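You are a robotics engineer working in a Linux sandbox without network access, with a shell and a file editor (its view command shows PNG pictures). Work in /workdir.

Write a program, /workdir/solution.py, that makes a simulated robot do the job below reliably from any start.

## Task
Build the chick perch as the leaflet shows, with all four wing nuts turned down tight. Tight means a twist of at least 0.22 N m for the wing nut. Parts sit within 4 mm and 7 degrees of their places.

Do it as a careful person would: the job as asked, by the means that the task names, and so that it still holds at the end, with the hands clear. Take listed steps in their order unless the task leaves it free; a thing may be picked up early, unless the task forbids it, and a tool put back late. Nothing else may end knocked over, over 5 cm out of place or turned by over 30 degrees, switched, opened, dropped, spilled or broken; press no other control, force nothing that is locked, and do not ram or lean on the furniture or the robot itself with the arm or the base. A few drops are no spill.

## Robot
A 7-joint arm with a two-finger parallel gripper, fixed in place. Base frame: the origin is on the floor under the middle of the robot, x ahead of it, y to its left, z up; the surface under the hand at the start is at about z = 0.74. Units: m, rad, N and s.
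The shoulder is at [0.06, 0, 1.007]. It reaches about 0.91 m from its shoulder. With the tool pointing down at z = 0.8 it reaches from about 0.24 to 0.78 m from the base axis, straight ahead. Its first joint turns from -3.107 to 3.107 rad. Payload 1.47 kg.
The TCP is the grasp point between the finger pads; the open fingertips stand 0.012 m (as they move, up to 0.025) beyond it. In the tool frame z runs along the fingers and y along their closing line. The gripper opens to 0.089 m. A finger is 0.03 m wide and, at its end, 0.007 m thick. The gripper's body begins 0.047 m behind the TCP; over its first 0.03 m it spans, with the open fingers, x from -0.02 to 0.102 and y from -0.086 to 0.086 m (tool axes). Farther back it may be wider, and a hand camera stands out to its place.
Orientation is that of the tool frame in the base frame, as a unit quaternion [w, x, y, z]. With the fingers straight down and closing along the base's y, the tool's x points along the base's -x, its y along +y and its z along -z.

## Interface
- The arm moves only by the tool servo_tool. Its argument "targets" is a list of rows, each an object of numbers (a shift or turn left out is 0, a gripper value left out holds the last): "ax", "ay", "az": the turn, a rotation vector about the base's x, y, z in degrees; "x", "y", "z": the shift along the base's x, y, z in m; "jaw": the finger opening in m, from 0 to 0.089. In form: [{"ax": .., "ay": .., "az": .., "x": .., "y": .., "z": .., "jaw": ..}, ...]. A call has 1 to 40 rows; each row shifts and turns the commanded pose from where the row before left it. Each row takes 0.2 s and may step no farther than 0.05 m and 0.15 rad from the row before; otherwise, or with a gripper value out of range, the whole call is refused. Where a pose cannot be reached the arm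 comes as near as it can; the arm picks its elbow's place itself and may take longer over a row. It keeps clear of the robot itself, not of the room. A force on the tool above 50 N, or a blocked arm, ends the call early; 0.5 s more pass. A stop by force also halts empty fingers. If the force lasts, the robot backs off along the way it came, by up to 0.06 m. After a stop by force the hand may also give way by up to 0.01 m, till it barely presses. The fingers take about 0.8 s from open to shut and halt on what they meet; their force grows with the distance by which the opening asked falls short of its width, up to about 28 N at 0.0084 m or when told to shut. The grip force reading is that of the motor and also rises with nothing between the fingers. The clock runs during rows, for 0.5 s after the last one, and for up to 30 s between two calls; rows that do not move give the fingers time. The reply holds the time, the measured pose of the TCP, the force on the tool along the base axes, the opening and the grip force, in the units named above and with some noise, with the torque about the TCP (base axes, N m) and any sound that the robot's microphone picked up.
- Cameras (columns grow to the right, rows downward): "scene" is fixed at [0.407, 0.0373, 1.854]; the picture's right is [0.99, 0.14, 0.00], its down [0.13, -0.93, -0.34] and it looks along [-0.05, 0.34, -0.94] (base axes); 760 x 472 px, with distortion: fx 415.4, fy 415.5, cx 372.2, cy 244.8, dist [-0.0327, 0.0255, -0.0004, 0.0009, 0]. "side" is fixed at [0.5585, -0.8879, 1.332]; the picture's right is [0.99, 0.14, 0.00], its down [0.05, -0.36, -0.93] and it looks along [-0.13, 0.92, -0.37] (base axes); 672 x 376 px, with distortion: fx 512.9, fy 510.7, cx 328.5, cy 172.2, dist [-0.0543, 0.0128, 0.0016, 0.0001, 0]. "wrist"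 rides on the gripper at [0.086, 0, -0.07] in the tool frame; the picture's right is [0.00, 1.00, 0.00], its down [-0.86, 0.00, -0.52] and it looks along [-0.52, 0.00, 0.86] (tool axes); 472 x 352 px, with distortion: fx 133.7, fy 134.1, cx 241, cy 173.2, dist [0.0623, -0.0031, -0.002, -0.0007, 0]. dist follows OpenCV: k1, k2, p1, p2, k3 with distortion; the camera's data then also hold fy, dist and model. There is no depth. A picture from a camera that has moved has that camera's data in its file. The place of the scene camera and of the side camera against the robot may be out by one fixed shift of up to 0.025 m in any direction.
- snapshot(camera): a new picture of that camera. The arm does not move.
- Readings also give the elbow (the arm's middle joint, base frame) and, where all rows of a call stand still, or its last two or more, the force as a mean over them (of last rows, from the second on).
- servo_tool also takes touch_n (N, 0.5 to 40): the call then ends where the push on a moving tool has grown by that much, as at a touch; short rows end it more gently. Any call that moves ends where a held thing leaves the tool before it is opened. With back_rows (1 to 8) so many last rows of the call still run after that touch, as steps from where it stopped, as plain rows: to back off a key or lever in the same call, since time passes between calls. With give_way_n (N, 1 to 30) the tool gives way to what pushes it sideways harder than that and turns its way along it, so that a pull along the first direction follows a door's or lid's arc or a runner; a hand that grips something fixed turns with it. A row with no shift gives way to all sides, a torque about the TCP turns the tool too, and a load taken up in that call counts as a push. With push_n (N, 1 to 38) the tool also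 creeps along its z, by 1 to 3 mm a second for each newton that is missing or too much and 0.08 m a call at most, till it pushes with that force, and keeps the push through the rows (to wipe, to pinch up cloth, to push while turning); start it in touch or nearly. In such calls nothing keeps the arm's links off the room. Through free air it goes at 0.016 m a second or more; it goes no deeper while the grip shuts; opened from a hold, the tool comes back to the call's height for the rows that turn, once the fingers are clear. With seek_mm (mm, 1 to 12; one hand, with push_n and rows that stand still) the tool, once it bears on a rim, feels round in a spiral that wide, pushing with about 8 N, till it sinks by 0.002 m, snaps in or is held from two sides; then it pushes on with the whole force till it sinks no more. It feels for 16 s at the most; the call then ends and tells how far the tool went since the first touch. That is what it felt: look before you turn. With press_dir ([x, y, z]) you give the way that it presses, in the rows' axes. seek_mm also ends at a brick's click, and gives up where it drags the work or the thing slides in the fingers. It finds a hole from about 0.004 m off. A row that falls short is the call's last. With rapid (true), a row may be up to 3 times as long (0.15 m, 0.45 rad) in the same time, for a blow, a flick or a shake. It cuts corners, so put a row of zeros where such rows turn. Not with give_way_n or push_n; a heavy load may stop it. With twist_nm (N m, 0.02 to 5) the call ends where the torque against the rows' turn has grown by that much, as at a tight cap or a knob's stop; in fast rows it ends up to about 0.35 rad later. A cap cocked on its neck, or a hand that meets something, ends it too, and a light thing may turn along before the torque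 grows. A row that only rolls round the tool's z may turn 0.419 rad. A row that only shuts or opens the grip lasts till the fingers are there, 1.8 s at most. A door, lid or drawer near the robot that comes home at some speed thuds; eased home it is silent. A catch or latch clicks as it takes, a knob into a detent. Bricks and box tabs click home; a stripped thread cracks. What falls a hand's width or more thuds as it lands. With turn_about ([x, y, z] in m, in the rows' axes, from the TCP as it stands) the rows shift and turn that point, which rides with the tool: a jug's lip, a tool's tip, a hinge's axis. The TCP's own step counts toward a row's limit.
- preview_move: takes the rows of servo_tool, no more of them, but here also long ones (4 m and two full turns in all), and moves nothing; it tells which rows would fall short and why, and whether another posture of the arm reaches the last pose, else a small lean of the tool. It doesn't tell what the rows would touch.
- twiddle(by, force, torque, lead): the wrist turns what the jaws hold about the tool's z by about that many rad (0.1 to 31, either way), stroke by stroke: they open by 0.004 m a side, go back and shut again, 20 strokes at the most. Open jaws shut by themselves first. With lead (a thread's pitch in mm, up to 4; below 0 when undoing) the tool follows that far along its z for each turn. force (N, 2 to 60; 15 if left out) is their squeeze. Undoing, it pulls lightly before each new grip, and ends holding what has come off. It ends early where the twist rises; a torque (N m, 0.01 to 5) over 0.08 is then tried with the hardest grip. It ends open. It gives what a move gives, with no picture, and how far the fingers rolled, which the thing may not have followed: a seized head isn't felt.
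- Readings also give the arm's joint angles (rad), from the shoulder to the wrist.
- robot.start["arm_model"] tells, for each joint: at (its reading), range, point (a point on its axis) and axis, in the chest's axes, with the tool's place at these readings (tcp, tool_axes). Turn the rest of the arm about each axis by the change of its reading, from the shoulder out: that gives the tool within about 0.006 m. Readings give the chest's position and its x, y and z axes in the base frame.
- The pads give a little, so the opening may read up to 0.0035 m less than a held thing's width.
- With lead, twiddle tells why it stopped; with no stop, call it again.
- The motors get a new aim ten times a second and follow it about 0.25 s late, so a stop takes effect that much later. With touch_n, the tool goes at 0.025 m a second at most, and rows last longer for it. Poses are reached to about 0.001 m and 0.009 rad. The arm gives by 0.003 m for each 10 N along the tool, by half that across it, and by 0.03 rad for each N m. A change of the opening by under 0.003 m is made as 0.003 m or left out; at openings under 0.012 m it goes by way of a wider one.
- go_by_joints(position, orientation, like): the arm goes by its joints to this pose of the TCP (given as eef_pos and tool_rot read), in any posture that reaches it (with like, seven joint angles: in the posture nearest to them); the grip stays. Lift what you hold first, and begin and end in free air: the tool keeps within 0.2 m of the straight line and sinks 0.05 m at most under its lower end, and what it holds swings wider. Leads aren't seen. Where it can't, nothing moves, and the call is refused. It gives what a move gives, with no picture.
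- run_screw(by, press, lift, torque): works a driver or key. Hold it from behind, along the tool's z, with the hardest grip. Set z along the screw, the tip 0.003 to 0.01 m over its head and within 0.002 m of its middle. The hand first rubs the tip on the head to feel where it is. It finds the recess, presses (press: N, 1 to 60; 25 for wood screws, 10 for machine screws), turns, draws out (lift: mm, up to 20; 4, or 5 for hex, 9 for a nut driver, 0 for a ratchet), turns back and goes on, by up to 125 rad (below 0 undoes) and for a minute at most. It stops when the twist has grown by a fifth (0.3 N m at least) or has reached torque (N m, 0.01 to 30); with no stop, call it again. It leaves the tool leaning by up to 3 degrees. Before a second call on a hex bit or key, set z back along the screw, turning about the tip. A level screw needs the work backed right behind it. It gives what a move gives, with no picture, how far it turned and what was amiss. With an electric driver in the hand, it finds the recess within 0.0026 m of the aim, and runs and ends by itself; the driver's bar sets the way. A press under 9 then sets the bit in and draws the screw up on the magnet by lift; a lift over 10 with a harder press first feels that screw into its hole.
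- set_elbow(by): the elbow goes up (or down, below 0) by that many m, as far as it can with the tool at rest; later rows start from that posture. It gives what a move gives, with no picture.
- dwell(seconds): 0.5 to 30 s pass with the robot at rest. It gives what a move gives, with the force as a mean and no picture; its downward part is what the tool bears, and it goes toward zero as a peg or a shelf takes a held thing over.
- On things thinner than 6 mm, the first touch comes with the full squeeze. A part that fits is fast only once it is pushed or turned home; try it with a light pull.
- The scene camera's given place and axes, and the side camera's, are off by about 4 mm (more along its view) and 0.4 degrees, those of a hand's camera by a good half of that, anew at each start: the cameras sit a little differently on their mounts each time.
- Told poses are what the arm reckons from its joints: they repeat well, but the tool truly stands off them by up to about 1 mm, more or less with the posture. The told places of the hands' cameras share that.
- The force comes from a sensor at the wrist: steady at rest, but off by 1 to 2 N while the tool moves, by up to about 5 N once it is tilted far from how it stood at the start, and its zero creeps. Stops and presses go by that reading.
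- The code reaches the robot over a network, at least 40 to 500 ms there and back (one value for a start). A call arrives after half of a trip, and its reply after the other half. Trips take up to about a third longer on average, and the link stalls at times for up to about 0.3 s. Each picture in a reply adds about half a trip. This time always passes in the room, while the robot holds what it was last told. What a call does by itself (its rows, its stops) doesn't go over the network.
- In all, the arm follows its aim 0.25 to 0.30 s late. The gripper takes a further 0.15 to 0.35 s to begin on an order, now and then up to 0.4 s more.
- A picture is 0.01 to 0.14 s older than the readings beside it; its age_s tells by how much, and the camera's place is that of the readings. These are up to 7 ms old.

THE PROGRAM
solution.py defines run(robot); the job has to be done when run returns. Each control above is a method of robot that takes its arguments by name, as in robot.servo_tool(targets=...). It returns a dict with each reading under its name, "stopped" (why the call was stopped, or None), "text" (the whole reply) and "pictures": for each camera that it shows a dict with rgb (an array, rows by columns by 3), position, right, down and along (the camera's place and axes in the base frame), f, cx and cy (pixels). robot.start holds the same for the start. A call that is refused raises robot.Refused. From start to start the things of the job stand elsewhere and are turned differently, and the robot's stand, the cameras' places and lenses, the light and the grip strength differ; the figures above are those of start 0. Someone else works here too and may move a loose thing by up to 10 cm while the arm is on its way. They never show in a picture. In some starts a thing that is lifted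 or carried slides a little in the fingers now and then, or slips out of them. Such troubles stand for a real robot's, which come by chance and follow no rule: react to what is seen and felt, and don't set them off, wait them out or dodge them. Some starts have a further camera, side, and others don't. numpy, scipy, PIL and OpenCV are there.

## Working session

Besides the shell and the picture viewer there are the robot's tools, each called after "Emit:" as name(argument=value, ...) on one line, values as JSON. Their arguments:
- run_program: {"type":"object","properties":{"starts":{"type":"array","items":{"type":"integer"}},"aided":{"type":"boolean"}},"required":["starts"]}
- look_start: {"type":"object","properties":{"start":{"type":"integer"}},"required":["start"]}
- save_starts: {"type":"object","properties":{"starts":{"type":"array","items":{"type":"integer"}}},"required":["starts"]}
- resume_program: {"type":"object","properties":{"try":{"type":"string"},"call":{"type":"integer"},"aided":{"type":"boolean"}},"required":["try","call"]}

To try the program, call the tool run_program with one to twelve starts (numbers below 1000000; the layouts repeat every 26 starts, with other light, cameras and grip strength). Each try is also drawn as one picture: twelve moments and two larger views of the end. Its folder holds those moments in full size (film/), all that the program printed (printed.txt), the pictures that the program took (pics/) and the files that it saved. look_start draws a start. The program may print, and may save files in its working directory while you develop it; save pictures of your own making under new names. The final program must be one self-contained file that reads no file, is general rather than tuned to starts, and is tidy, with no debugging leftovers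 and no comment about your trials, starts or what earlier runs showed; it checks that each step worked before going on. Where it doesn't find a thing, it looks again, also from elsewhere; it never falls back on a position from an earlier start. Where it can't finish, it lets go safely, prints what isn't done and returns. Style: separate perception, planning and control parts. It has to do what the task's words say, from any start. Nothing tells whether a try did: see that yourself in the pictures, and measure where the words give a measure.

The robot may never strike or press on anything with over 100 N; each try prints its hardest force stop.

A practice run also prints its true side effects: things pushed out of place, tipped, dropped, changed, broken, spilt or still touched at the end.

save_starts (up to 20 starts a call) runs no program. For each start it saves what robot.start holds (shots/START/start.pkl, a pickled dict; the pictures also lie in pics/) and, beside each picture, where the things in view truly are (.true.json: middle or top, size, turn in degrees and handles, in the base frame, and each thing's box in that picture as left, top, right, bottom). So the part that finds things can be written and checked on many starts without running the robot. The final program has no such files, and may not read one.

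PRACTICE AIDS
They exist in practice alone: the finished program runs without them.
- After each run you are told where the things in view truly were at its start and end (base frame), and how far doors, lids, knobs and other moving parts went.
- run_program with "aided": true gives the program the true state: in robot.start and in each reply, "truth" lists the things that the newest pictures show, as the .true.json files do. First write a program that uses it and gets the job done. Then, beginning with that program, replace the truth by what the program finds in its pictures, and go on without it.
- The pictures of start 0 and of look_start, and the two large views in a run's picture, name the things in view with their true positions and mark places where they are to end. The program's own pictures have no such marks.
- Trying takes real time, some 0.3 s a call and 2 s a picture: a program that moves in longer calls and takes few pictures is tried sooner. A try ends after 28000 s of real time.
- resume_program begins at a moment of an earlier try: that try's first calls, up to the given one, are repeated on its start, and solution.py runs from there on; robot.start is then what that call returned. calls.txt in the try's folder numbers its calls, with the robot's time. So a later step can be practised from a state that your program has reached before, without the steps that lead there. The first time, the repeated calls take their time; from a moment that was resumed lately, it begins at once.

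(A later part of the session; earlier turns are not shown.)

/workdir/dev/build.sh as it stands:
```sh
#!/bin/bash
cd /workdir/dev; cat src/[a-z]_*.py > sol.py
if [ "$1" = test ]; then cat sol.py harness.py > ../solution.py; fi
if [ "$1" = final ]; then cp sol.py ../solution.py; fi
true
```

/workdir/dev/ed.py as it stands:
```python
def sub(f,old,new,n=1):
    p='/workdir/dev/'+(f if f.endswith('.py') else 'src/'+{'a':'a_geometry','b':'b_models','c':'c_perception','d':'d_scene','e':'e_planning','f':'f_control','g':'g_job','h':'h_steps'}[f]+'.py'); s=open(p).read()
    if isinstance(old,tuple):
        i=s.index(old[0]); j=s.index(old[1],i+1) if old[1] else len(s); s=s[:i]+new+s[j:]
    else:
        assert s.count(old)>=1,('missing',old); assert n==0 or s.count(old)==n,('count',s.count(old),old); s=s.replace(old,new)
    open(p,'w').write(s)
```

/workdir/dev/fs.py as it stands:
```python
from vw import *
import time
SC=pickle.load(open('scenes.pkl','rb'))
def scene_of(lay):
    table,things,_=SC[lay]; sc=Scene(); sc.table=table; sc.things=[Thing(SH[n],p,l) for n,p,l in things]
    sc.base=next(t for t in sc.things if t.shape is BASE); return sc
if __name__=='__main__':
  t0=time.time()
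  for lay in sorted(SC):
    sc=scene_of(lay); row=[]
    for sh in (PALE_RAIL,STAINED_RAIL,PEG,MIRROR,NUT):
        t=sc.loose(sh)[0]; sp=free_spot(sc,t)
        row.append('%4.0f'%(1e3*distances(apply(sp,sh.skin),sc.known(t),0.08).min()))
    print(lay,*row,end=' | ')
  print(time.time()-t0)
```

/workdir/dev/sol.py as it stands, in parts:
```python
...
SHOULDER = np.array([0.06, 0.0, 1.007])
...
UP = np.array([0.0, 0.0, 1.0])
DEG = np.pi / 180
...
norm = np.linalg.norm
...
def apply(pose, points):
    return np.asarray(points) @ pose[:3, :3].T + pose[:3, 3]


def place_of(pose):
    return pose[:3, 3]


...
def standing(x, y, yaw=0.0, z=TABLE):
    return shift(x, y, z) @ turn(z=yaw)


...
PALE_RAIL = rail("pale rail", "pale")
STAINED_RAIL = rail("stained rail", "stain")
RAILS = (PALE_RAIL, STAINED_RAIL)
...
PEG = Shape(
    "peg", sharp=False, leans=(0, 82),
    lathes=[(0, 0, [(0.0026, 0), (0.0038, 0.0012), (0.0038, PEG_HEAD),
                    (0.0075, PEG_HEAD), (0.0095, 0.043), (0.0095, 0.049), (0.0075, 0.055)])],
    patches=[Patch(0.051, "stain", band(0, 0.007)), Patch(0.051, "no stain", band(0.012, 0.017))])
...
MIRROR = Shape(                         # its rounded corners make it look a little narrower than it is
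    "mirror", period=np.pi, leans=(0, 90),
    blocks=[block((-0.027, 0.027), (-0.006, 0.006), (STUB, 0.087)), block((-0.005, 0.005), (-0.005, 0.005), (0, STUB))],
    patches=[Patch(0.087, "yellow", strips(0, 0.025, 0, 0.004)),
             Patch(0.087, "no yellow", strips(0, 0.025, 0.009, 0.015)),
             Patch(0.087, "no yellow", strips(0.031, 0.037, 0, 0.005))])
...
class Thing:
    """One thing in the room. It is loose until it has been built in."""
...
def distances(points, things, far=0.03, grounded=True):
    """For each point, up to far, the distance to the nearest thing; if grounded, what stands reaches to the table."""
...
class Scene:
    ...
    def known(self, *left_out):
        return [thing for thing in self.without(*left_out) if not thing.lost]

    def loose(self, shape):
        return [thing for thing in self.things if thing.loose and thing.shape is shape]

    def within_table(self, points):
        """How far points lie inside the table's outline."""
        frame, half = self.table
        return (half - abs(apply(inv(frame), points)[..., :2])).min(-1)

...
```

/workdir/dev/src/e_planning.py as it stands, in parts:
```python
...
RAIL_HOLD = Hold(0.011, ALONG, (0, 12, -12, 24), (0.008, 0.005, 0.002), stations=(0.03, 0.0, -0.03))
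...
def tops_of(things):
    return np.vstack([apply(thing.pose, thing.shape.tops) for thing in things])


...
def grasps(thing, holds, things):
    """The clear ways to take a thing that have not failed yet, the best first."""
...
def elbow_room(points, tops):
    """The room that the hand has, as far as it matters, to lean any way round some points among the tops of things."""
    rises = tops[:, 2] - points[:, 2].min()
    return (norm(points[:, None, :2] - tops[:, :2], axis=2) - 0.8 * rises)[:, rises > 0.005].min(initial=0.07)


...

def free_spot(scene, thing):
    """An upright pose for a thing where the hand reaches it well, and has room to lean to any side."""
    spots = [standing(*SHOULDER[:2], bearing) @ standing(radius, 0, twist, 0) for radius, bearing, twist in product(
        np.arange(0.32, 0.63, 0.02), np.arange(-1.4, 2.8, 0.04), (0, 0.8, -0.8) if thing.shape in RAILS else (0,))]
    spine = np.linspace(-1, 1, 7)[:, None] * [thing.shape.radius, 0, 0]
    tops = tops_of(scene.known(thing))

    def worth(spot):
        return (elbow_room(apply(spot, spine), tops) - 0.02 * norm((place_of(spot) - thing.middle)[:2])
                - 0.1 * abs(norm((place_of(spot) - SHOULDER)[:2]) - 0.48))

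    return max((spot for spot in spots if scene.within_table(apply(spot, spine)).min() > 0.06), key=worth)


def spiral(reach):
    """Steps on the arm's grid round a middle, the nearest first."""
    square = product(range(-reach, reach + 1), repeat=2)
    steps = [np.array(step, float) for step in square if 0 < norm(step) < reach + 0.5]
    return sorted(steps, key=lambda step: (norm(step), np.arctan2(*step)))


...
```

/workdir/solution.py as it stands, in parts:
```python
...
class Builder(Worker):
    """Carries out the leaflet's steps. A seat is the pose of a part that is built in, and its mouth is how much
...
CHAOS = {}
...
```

```bash
cd /workdir/dev; cp -r src src_bak9; cat > e1.py <<'EOF'
from ed import *
sub('e', ('def free_spot(scene, thing):', 'def spiral(reach):'), '''def free_spot(scene, thing):
    """An upright pose for a thing where it touches nothing, and the hand reaches it well and has room to lean."""
    things, twists = scene.known(thing), np.arange(0, 180, 20 if thing.shape in RAILS else 180) * DEG
    spots = [standing(*SHOULDER[:2], bearing) @ standing(radius, 0, twist, 0)
             for radius, bearing, twist in product(np.arange(0.32, 0.63, 0.02), np.arange(-1.4, 2.8, 0.04), twists)]
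    spine, tops = np.linspace(-1, 1, 15)[:, None] * [thing.shape.radius, 0, 0], tops_of(things)
    lines = np.array([apply(spot, spine) for spot in spots])
    gaps = distances(lines.reshape(-1, 3) + 0.005 * UP, things, 0.04).reshape(len(spots), -1).min(1)
    margins = np.minimum(gaps, scene.within_table(lines).min(1) - 0.02)

    def worth(index):
        place = place_of(spots[index])
        return (elbow_room(lines[index], tops) - 0.02 * norm((place - thing.middle)[:2])
                - 0.1 * abs(norm((place - SHOULDER)[:2]) - 0.48))

    return spots[max(np.flatnonzero(margins > margins.max() - 0.002), key=worth)]


def spiral(reach):''')
EOF
cat ed.py; python3 e1.py; grep -n "def spiral" src/e_planning.py; ./build.sh
cat > fs2.py <<'EOF'
from fs import *
t0=time.time()
for lay in sorted(SC):
    sc=scene_of(lay); row=[]
    for sh in (PALE_RAIL,STAINED_RAIL,PEG,MIRROR):
        t=sc.loose(sh)[0]; sp=free_spot(sc,t); others=sc.known(t)
        row.append('%3.0f'%(1e3*distances(apply(sp,sh.skin),others,0.08).min()))
        if sh in RAILS:
            ok=''
            for st in (-0.12,-0.05,0.03,0.12):
                ok+='+' if any(grasps(Thing(sh,sp),[RAIL_HOLD._replace(stations=(st,),twists=(0,180),tilts=(0,))],others)) else '-'
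            row.append(ok)
    print(lay,*row,end=' | ')
print(time.time()-t0)
EOF
OMP_NUM_THREADS=1 python3 fs2.py
```

```text
def sub(f,old,new,n=1):
    p='/workdir/dev/'+(f if f.endswith('.py') else 'src/'+{'a':'a_geometry','b':'b_models','c':'c_perception','d':'d_scene','e':'e_planning','f':'f_control','g':'g_job','h':'h_steps'}[f]+'.py'); s=open(p).read()
    if isinstance(old,tuple):
        i=s.index(old[0]); j=s.index(old[1],i+1) if old[1] else len(s); s=s[:i]+new+s[j:]
    else:
        assert s.count(old)>=1,('missing',old); assert n==0 or s.count(old)==n,('count',s.count(old),old); s=s.replace(old,new)
    open(p,'w').write(s)
430:def spiral(reach):def spiral(reach):Traceback (most recent call last):
  File "/workdir/dev/fs2.py", line 1, in <module>
    from fs import *
  File "/workdir/dev/fs.py", line 1, in <module>
    from vw import *
  File "/workdir/dev/vw.py", line 1, in <module>
    from vis import *
  File "/workdir/dev/vis.py", line 2, in <module>
    from sol import *
  File "/workdir/dev/sol.py", line 1548
    def spiral(reach):def spiral(reach):
                      ^^^
SyntaxError: invalid syntax
```

```bash
cd /workdir/dev; sed -i 's/^def spiral(reach):def spiral(reach):/def spiral(reach):/' src/e_planning.py; ./build.sh; OMP_NUM_THREADS=1 python3 fs2.py
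```

```text
0  21 ++++  27 ++++  80  80 | 1  30 ++++  30 ++++  80  80 | 2  21 ++++   4 ++++  58  37 | 3  15 ++++  15 ++++  80  80 | 4  44 ++++  44 ++++  80  79 | 5  29 ++++  29 ++++  80  80 | 6  35 ++++  23 ++++  64  54 | 7  49 ++++  49 ++++  80  79 | 8  23 ++++  17 ++++  70  59 | 9  37 ++++  26 ++++  80  77 | 10  16 ++++  23 ++++  60  37 | 11  20 ++++  20 ++++  80  80 | 12  25 +++-  25 +++-  71  67 | 13  14 ++++  27 ++++  80  74 | 14  21 ++++  13 ++++  80  59 | 15  18 ++++  24 ++++  80  75 | 16  30 ++++  39 ++++  80  67 | 17  30 ++++  30 ++++  80  80 | 18  30 ++++  14 ++++  77  74 | 19  20 ++++  40 ++++  80  42 | 20  17 ++++  36 ++++  80  79 | 21  45 ++++   7 +-++  65  53 | 22  27 ++++  27 ++++  80  80 | 23  18 ++++   7 -++-  80  61 | 24  26 ++++  21 ++++  74  68 | 25  23 ++++  23 ++++  80  80 | 33.326197147369385
```

```bash
cd /workdir; for s in 234 250 260 286 312 338 247; do echo == $s; grep "SEARCH\|hunt" runs/044_start$s/log.txt | cut -c1-120 | head -7; done; sed -n '/^def likeness/,/^def best_of/p' dev/src/c_perception.py | head -150
```

```text
== 234
  > hunt peg  t=234
    SEARCH peg score 0.28 at [519.1 323.9 764.9] lean 32 err[ 0.1 -0.1 -0.1] yaw0.0 tilt32
    SEARCH peg score 0.32 at [512.4 324.  766.3] lean 21 err[-6.6  0.   1.3] yaw0.0 tilt32
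    SEARCH peg score 0.27 at [518.9 323.6 765.6] lean 30 err[-0.1 -0.4  0.6] yaw0.0 tilt32
    SEARCH peg score 0.22 at [518.3 324.1 766.1] lean 25 err[-0.7  0.1  1.1] yaw0.0 tilt32
    SEARCH peg score 0.31 at [518.9 323.8 766. ] lean 27 err[-0.1 -0.2  1. ] yaw0.0 tilt32
    SEARCH peg score 0.15 at [492.4 323.5 796.6] lean 141 err[-26.6  -0.5  31.6] yaw0.0 tilt32
== 250
  > hunt peg  t=247
    SEARCH peg score 0.25 at [ 557.7 -354.9  770.6] lean 3 err[-0.3  0.1  0.6] yaw0.0 tilt3
    SEARCH peg score 0.35 at [ 557.9 -355.8  770.3] lean 0 err[-0.1 -0.8  0.3] yaw0.0 tilt3
    SEARCH peg score 0.26 at [ 557.4 -354.8  770.3] lean 0 err[-0.6  0.2  0.3] yaw0.0 tilt3
    SEARCH peg score 0.25 at [ 558.7 -353.5  770.6] lean 0 err[0.7 1.5 0.6] yaw0.0 tilt3
    SEARCH peg score 0.26 at [ 557.8 -354.7  770.1] lean 3 err[-0.2  0.3  0.1] yaw0.0 tilt3
    SEARCH peg score 0.13 at [ 569.2 -279.1  787.3] lean 82 notruth
== 260
  > hunt peg  t=199
    SEARCH peg score 0.21 at [497.4 318.9 778.8] lean 82 err[-21.6  -5.1  13.8] yaw0.0 tilt32
    SEARCH peg score 0.35 at [519.3 323.4 765. ] lean 31 err[ 0.3 -0.6 -0. ] yaw0.0 tilt32
== 286
  > hunt peg  t=198
    SEARCH peg score 0.22 at [522.7 345.  779. ] lean 82 err[ 3.7 21.  14. ] yaw0.0 tilt32
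    SEARCH peg score 0.34 at [519.3 324.  765.2] lean 32 err[0.3 0.  0.2] yaw0.0 tilt32
  > hunt peg  t=313
    SEARCH peg score 0.63 at [563.4  50.7 748.4] lean 82 err[-0.6 -0.3  0.4] yaw0.0 tilt82
== 312
  > hunt peg  t=192
    SEARCH peg score 0.22 at [498.8 320.2 778.7] lean 82 err[-20.2  -3.8  13.7] yaw0.0 tilt32
    SEARCH peg score 0.34 at [520.6 323.4 765.4] lean 29 err[ 1.6 -0.6  0.4] yaw0.0 tilt32
== 338
  > hunt peg  t=208
    SEARCH peg score 0.32 at [519.5 324.  764.7] lean 32 err[ 0.5  0.  -0.3] yaw0.0 tilt32
    SEARCH peg score 0.23 at [519.2 324.1 765.5] lean 29 err[0.2 0.1 0.5] yaw0.0 tilt32
    SEARCH peg score 0.34 at [519.5 323.9 764.5] lean 32 err[ 0.5 -0.1 -0.5] yaw0.0 tilt32
== 247
  > hunt peg  t=216
    SEARCH peg score 0.29 at [ 647.3 -188.2  767.5] lean 0 err[ 0.3 -0.2 -2.5] yaw0.0 tilt3
    SEARCH peg score 0.33 at [ 647.  -188.5  770.5] lean 0 err[ 0.  -0.5  0.5] yaw0.0 tilt3
    SEARCH peg score 0.14 at [ 601.9 -146.1  767.5] lean 0 notruth
    SEARCH peg score 0.35 at [ 647.1 -188.   770.7] lean 0 err[ 0.1 -0.   0.7] yaw0.0 tilt3
def likeness(shape, turns, middles, clues, edges=True):
    """How well the clues bear out each of many poses, given as rotation matrices and the places of the middle."""
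    cue, lowest, cover = MARKS[shape]
    back = turns.transpose(0, 2, 1)
    core, marks = (evenly(points - shape.middle, count) @ back + middles[:, None]
                   for points, count in ((shape.core, 29), (shape.skin[shape.skin[:, 2] > lowest], 13)))
    directions, table = aspects(shape)
    sums, counts = np.zeros((2, 3, len(turns)))
    for clue in clues:
        pixels, seen, _, _ = clue.at(marks)
        tests = [clue.at(core)[1:3], (seen, sample(clue.view.cues[cue], pixels) / 255)]
        if edges:
            towards = ((place_of(clue.view.camera) - middles)[:, None] @ turns)[:, 0]
            outline = table[np.argmax(towards @ directions.T, 1)]
            points = outline[..., :3] @ back + middles[:, None]
            pixels, seen, _, slopes = clue.at(points)
            x, y = np.moveaxis(clue.view.project(points + 0.001 * outline[..., 3:] @ back) - pixels, -1, 0)
            across = slopes[..., 0] * (y * y - x * x) - slopes[..., 1] * 2 * x * y
            tests.append((seen, across / (x * x + y * y + 1e-9)))
        for index, (seen, values) in enumerate(tests):
            sums[index] += (seen * values).mean(1)
            counts[index] += seen.mean(1)
    odd, colour, edge = sums / (counts + 0.5)
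    on_table = ramp(clues[0].within_table(middles), 0, 0.03) * (norm((middles - SHOULDER)[:, :2], axis=1) < FULL_REACH)
    return ramp(odd, 0, cover) ** 2 * ramp(colour, -0.04, 0.2) * (edge + 0.1) * on_table


def guesses(shape, clues, relief, middle, span, count, random):
    """Random poses where the clues look odd: turns, middles, and whether each may lie askew."""
    steps = np.arange(-span, span, 0.003)
    spots = np.dstack([*np.meshgrid(middle[0] + steps, middle[1] + steps), np.zeros([len(steps)] * 2)])
    spots[..., 2] = relief.lack(spots) + 0.006
    pixels, seen, odd, _ = map(np.array, zip(*(clue.at(spots) for clue in clues)))
    colour = np.array([sample(clue.view.cues[MARKS[shape][0]], at) for clue, at in zip(clues, pixels)]) / 255
    odd, colour = (cv2.GaussianBlur((seen * layer).sum(0) / (seen.sum(0) + 0.5), (0, 0), blur)
                   for layer, blur in ((odd, 0.8), (colour, 4)))
    odds = (odd ** 4 * ramp(colour, 0, 0.05)).ravel() + 1e-12
    middles = spots.reshape(-1, 3)[random.choice(len(odds), count, p=odds / odds.sum())]
    askew = random.random(count) < 0.4
    leans = np.where(askew & (random.random(count) < 0.5), np.arccos(random.uniform(-1, 1, count)),
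                     random.choice(shape.leans, count))
    yaws, spins = random.uniform(0, 2 * np.pi, (2, count))
    spins *= (askew | (shape.period == 0)) & (shape.radius < 0.1)
    return Rotation.from_euler("ZXZ", np.c_[yaws, leans, spins]).as_matrix(), middles, askew


def search(shape, clues, things, middle, span, count=12000):
    """The pose near middle, lying any way on the table or on the things, that the clues bear out best.

    Random guesses are bettered step by step.
    """
    random, relief = np.random.default_rng(int(clues[0].view.image.sum())), Relief(things)
    skin = shape.skin[::len(shape.skin) // 120 + 1] - shape.middle
    levers = np.array([norm(np.delete(skin, axis, 1), axis=1).max() for axis in range(3)])

    def rated(turns, middles, askew, edges=True):
        """Lays the poses onto what is under them, and scores them."""
        middles[:, 2] += relief.lack(skin @ turns.transpose(0, 2, 1) * [0.85, 0.85, 1] + middles[:, None]).max(1)
        return likeness(shape, turns, middles, clues, edges) * np.where(askew, 0.88, 1)

    turns, middles, askew = guesses(shape, clues, relief, middle, span, count, random)
    keep = np.argsort(-rated(turns, middles, askew, edges=False))[:count // 3]
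    turns, middles, askew = turns[keep], middles[keep], askew[keep]
    scores = rated(turns, middles, askew)
    for pace, alive in zip(np.geomspace(0.006, 0.0007, 80), np.geomspace(count / 12, 40, 80).astype(int)):
        keep = np.argsort(-scores)[:alive]
        turns, middles, askew, scores = turns[keep], middles[keep], askew[keep], scores[keep]
        noise = random.normal(0, pace, (alive, 7)) * random.random((alive, 7))
        own = Rotation.from_rotvec(noise[:, :3] / levers * np.c_[askew, askew, askew | (shape.period == 0)])
        new_turns = Rotation.from_rotvec(noise[:, 3:4] / levers.max() * UP).as_matrix() @ turns @ own.as_matrix()
        new_middles = middles + np.c_[noise[:, 4:6], np.zeros(alive)] + turns[..., 0] * noise[:, 6:] * levers[1] / 0.04
        new_scores = rated(new_turns, new_middles, askew)
        better = new_scores > scores
        turns[better], middles[better], scores[better] = new_turns[better], new_middles[better], new_scores[better]
    best = np.argmax(scores)
    pose = shift(*middles[best])
    pose[:3, :3] = turns[best]
    return Sighting(pose @ shift(*-shape.middle), scores[best])
```

```bash
cd /workdir/dev; cat src/h_steps.py
```

```text
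ATTEMPTS = 8
LEEWAY = 0.02                                           # the arm must be able to hold a part so far over its mouth
TIGHT_TWIST = 0.4                                       # N m; well over what the task calls tight
CLEAR_OF_WINGS, ROUND_THE_HUB = 0.048, 0.021            # openings of the fingers about a wing nut
WING_LAG = 33 * DEG                                     # how far pads round the hub turn before they meet the wings
FIRST_ROLL, THREADING = 150 * DEG, 230 * DEG            # the wrist's roll when a nut meets its bolt, and its first turn


class Builder(Worker):
    """Carries out the leaflet's steps. A seat is the pose of a part that is built in, and its mouth is how much
    higher the part is when it just clears what it goes onto."""

    # ---------------------------------------------------------------- what all steps share

    def build_in(self, shape, owner, seat, twists, mouth, insert, early=0.0):
        """Fetches a part and has insert bring it to its seat on the owner; the hand goes no lower than early over it.

        insert lets go of the part and tells whether it was felt to go home.
        """
        seats, rise = spun(shift(z=early) @ seat, twists), mouth - early + LEEWAY
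        if not self.held:
            self.fetch(shape, [owner.pose @ seat for seat in seats], rise)
        thing = self.held
        chosen = seating(self.grip, self.width, [owner.pose @ seat for seat in seats], self.obstacles(), rise)
        if chosen is None:
            raise Setback(f"the {shape.name} cannot be brought to its place")
        seat = shift(z=-early) @ inv(owner.pose) @ chosen
        try:
            self.present(owner, seat, mouth)
            felt = insert(owner.pose @ seat)
        except Slip:
            if norm((thing.place - place_of(owner.pose @ seat))[:2]) > 0.02:
                raise
            felt = False
        self.confirm(thing, owner.pose @ seat, mouth, felt)
        return thing

    def present(self, owner, seat, mouth):
        """Holds the part just over its mouth, and measures both on the way there."""
        arm, scene = self.arm, self.scene
        views = []
        for rise, back in ((0.035, 0.05), (0.007, 0.0)):
            tool = shift(z=mouth + rise) @ owner.pose @ seat @ inv(self.grip)
            if back:
                self.go(clear_above(shift(*-back * tool[:2, 0]) @ tool, self.outline(), self.obstacles()))
            else:                       # gently, as the part may have slid down in the fingers
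                self.go(shift(z=LEEWAY - rise) @ tool)
                arm.lower_to(tool[2, 3], 3, 0.004)
            views.append(arm.look())
            self.sight_held(views[-1])
            self.sight_base(views, apply(owner.pose, place_of(seat)))
            if owner is not scene.base:
                spread, pivot = (0.002, 0.001, 0.0003, 0, 0, 0.005), owner.pose @ shift(*place_of(seat))
                owner.pose = fit(owner.shape, owner.pose, views, scene.known(owner), spread, (3, 2, 1.5), pivot).pose

    def work_in(self, seat, touch, near=0.004, pace=0.002, review=None, wall=np.inf):
        """Lowers the held part to its seat, and feels round for the way on wherever it is held up.

        review, if given, is called at each such touch. A sideways push of wall tells that the part is in
        after all, and only seems held up because it has slid down in the fingers.
        """
        arm = self.arm
        aim, least, lift, unloaded = seat, np.inf, 0.0, arm.force
        while True:
            floor = (seat @ inv(self.grip))[2, 3]
            self.hover(aim, lift=lift)
            enclosed = lift and norm((arm.force - unloaded)[:2]) > wall
            arm.lower_to(floor - 0.003, touch, pace)
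            if near < arm.height - floor < least - GRID:
                arm.lower_to(floor - 0.003, touch + 2, pace / 2)
            self.check_hold()
            left = arm.height - floor
            if left <= near or enclosed:
                return
            if left < least - GRID:
                least, aims = left, probes(aim)
            aim, lift = next(aims, None), 0.003
            if aim is None:
                raise Setback(f"the {self.held.shape.name} does not go in")
            if review:
                review()

    def confirm(self, thing, seat, mouth, felt):
        """Looks whether a part that is out of the hand sits at its seat, and if so counts it as built in."""
        scene, name = self.scene, thing.shape.name
        views = [self.arm.look()]
        pose, score = scene.over_seat(thing, seat, 0.0, views)
        if not (felt and score > 0.5 and norm(place_of(pose) - place_of(seat)) < 0.003):
            thing.pose = shift(z=mouth) @ seat
            aside = place_of(seat) - apply(scene.base.pose, [-0.02, 0, place_of(seat)[2] - TABLE])
            views.append(self.look_from(apply(seat, thing.shape.middle) + 0.08 * aside / norm(aside) + 0.14 * UP))
            pose, score = scene.over_seat(thing, seat, mouth, views)
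        thing.pose, thing.loose, thing.lost = pose, True, False
        if score < (0.25 if felt else 0.4):
            thing.lose()
            raise Setback(f"the {name} is not at its place")
        if norm(place_of(pose) - place_of(seat)) > 0.004:
            thing.astray = True
            raise Setback(f"the {name} has not gone home")
        thing.pose, thing.loose = shift(z=seat[2, 3] - pose[2, 3]) @ pose, False

    # ---------------------------------------------------------------- ways to put a part in; each lets go of it

    def slide_on(self, seat, touch, early=0.0, near=0.004, pace=0.002):
        self.work_in(shift(z=early) @ seat, touch, near, pace, wall=2.5)
        self.let_go()
        return True

    def sight_tip(self, top, aside):
        """Measures a peg that has missed its hole: the touch tells its height, and a look from aside its lean."""
        arm, sunk = self.arm, top - self.held.place[2]
        if sunk < 0.004:
            self.grip = inv(arm.tool) @ shift(z=sunk) @ self.held.pose
            arm.follow([shift(z=0.004) @ arm.aim], [shift(*aside + 0.004 * UP) @ arm.aim])
            self.sight_held(arm.look(), slide=0.0002)

    def push_peg(self, seat, side):
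        """Works the peg into the rail and on into the runner, and pushes it home with the fingertips."""
        arm = self.arm
        review = partial(self.sight_tip, seat[2, 3] + PEG_HEAD, -0.02 * side * self.scene.base.pose[:3, 1])
        self.work_in(shift(z=PEG_HEAD - 0.011) @ seat, 2.5, pace=0.0008, review=review)
        runner_hole = apply(self.scene.base.pose, [NOTCH_X, side * HOLE_Y, 0])
        self.work_in(standing(*runner_hole[:2], yaw_of(seat), seat[2, 3] + 0.009), 5, 0.005)
        arm.send([np.r_[2 * GRID * UP, 0, 0, 0]])
        if arm.feel(0.005 * arm.tool[:3, 1], 2, 0.0005):
            raise Setback("no hole holds the peg from the side")
        self.let_go()
        press = hand_down(np.r_[runner_hole[:2], seat[2, 3] + PEG.height + fingertip(0.0)], yaw_of(arm.tool))
        arm.send([0.0, *pieces(step_between(arm.aim, shift(z=0.02) @ press), 0.01)])
        for push in (14, 24):
            arm.lower_to(press[2, 3] - 0.006, push)
            if (proud := arm.height - press[2, 3]) < 0.003:
                break
        arm.send([*pieces(np.r_[0.02 * UP, 0, 0, 0], 0.01), 0.04])
        return abs(proud) < 0.003

    def hang_on_bolts(self, seat):
        """Lowers a rail, tipped a little, so that first one hole and then the other is felt onto its bolt."""
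        arm = self.arm
        first = np.array([HOLE_Y * np.sign(self.grip[0, 0]), 0, 0])     # the hole on the camera's side
        pitch = turn(y=1.5 * DEG * np.sign(first[0]))
        aim, point, steps = seat @ pitch, first, iter(spiral(3))
        middle, floor, lift = aim, (seat @ inv(self.grip))[2, 3], 0.0
        unloaded = arm.torque
        while True:
            self.hover(aim, point, lift)
            arm.lower_to(floor + 0.01, 3)
            self.check_hold()
            if arm.height < floor + 0.013:
                return self.slide_on(aim @ inv(pitch), 5)
            if point is first:
                arm.send([np.r_[-GRID * UP, 0, 0, 0], STILL, STILL])
                if (arm.torque - unloaded) @ np.cross(seat[:3, :3] @ first, UP) < 0:
                    middle, point, steps = aim, -first, iter(spiral(3))
            step, lift = next(steps, None), 0.003
            if step is None:
                raise Setback("the rail does not go over the bolts")
            along, across = (seat[:2, :2].T @ step) * GRID
            if point is first:
                aim = shift(*step * GRID) @ middle
            else:
                aim = middle @ shift(along) @ shift(*first) @ turn(z=-across / (2 * first[0])) @ shift(*-first)

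    def thread_on(self, seat):
        """Turns the held nut onto its bolt until a light pull no longer lifts it."""
        arm = self.arm
        floor = (seat @ inv(self.grip))[2, 3]
        for step in [np.zeros(2), *spiral(1)]:
            self.hover(shift(*step * 1.5 * GRID) @ seat)
            arm.lower_to(floor - 0.006, 3)
            self.check_hold()
            arm.send(arm.rolling(-THREADING), push_n=4)
            height, gap = arm.height, arm.gap
            arm.feel(0.006 * UP, 7, 0.001)
            if arm.height < height + 0.0025 or arm.gap < gap - 0.0004:      # held down, or the hub's taper slides
                self.held = None
                arm.send([CLEAR_OF_WINGS])
                return True
            arm.send([np.r_[0.003 * UP, 0, 0, 0], *arm.rolling(THREADING)])
        raise Setback("the wing nut does not take the thread")

    def run_down(self, foot):
        """Turns a started nut down to its foot's place and then tight; False if the twist never rises.

        On the way down the pads stand loose round the hub and only push the wings along.
        """
        arm = self.arm
        goal = hand_down(foot + (0.003 + fingertip(0.016)) * UP, azimuth(foot) + FIRST_ROLL - THREADING)
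        self.open_to(CLEAR_OF_WINGS)
        if norm(step_between(arm.tool, goal)) > 0.05:
            self.go(shift(z=0.025) @ goal)
            arm.feel_to(goal, 6)
        arm.settle(goal)
        lag, tight = 0.0, False
        for _ in range(16):
            roll = to_polar(arm.aim)[3]
            back = lag + np.pi * (roll + lag + np.pi < ROLL_LIMIT)
            stroke, lag = FIRST_ROLL - THREADING - WING_LAG - roll - back, WING_LAG
            if not arm.send([CLEAR_OF_WINGS, *arm.rolling(back), STILL, ROUND_THE_HUB, *arm.rolling(stroke)],
                            twist_nm=0.15):
                arm.send([CLEAR_OF_WINGS, *arm.rolling(WING_LAG), STILL, 0.0])
                lag, tight = 0.0, not arm.send(arm.rolling(-60 * DEG, 2 * DEG), twist_nm=TIGHT_TWIST)
                if tight:
                    break
        arm.send([CLEAR_OF_WINGS])
        arm.feel(0.03 * UP, 5, 0.005)
        return tight

    # ---------------------------------------------------------------- the leaflet's steps

    def lay_pale_rail(self):
        self.build_in(PALE_RAIL, self.scene.base, standing(NOTCH_X, 0, 90 * DEG, NOTCH_Z), ALONG, RUNNER_Z - NOTCH_Z,
                      partial(self.slide_on, touch=3, near=0.0015))

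    def set_peg(self, side):
        rail = self.scene.built_at(PALE_RAIL, NOTCH_X, 0)
        hole = side * HOLE_Y * np.sign(rail.pose[:3, 0] @ self.scene.base.pose[:3, 1])
        self.build_in(PEG, rail, shift(hole, 0, RAIL_Z - PEG_HEAD), ALL_ROUND, PEG_HEAD,
                      partial(self.push_peg, side=side), early=0.007)

    def set_spacer(self, x, side, level):
        foot = RUNNER_Z + level * SPACER_Z
        mouth = BOLT_TOP[x] - foot
        early = max(0.0, mouth - 0.088)                 # a long bolt would meet the gripper's body
        self.build_in(SPACER, self.scene.base, shift(x, side * HOLE_Y, foot), ALL_ROUND, mouth,
                      partial(self.slide_on, touch=3, early=early, near=0.006), early)

    def hang_rail(self, x, level):
        foot = RUNNER_Z + level * SPACER_Z
        self.build_in(STAINED_RAIL, self.scene.base, standing(x, 0, 90 * DEG, foot), ALONG, BOLT_TOP[x] - foot + 0.002,
                      self.hang_on_bolts)

    def screw_nut(self, x, side, level):
        base, bolt = self.scene.base, shift(x, side * HOLE_Y, BOLT_TOP[x])
        nut = self.scene.built_at(NUT, x, side * HOLE_Y)
        if nut is None:
            self.fetch(NUT, spun(base.pose @ bolt, ALL_ROUND), LEEWAY)
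            twist = azimuth(place_of(base.pose @ bolt)) + FIRST_ROLL - yaw_of(base.pose @ inv(self.grip))
            nut = self.build_in(NUT, base, bolt, (twist / DEG,), 0.0, self.thread_on)
        foot = apply(base.pose, [x, side * HOLE_Y, RUNNER_Z + level * SPACER_Z + RAIL_Z])
        tight = self.run_down(foot)
        self.confirm(nut, shift(*foot), 0.007, tight)
        if not tight:
            raise Setback("the wing nut does not come tight")

    def plug(self, shape, x, level, twists):
        """The bolts keep a rail's socket midway between them."""
        seat = shift(x, 0, RUNNER_Z + level * SPACER_Z + RAIL_Z - STUB)
        self.build_in(shape, self.scene.base, seat, twists, STUB, partial(self.slide_on, touch=2.5, pace=0.001))

    def steps(self):
        """The leaflet's steps in their order, as what each does and how."""
        sides = ((-1, "right"), (1, "left"))
        rows = ((FRONT_X, 1, "front"), (REAR_X, 2, "rear"))
        yield "find the kit", self.survey
        yield "lay the pale rail in the notches", self.lay_pale_rail
        for side, hand in sides:
            yield f"set the {hand} peg", partial(self.set_peg, side)
        for (x, level, name), (side, hand) in product(
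                ((REAR_X, 0, "first rear"), (FRONT_X, 0, "front"), (REAR_X, 1, "second rear")), sides):
            yield f"put the {name} {hand} spacer on its bolt", partial(self.set_spacer, x, side, level)
        for x, level, name in rows:
            yield f"put the {name} stained rail on its bolts", partial(self.hang_rail, x, level)
        for (x, level, name), (side, hand) in product(rows, sides):
            yield f"turn the {name} {hand} wing nut down tight", partial(self.screw_nut, x, side, level)
        yield "put the cup in the front rail", partial(self.plug, CUP, FRONT_X, 1, ALONG + ACROSS)
        yield "put the mirror in the rear rail", partial(self.plug, MIRROR, REAR_X, 2, (-90,))

    def attempt(self, step):
        """Tries a step several times; gives what last went wrong, or None once it has worked."""
        for _ in range(ATTEMPTS):
            try:
                return step()
            except Setback as setback:
                trouble = setback
                self.recover(setback)
        return trouble


def run(robot):
    builder = Builder(robot)
    steps = list(builder.steps())
    for index, (_, step) in enumerate(steps):
        if trouble := builder.attempt(step):
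            print(f"Stopped: {trouble}. Not done: " + "; ".join(name for name, _ in steps[index:]) + ".")
            break
    else:
        print("The chick perch is built.")
    with suppress(Setback):
        builder.withdraw()
```

```bash
cd /workdir/dev; ./build.sh test; cat >> ../solution.py <<'EOF'
CHAOS.update({'pale rail': (1, 1), 'stained rail': (2, 2)})
_st=Builder.steps; Builder.steps=lambda self: list(_st(self))[:11]
EOF
python3 -c "import ast;ast.parse(open('/workdir/solution.py').read())"
```

```text
(no output)
```

```bash
cd /workdir/dev; ./build.sh test; cat >> ../solution.py <<'EOF'
CHAOS.update({'pale rail': (1, 1), 'stained rail': (2, 2)})
_st=Builder.steps; Builder.steps=lambda self: list(_st(self))[:12]
EOF
```

```text
(no output)
```

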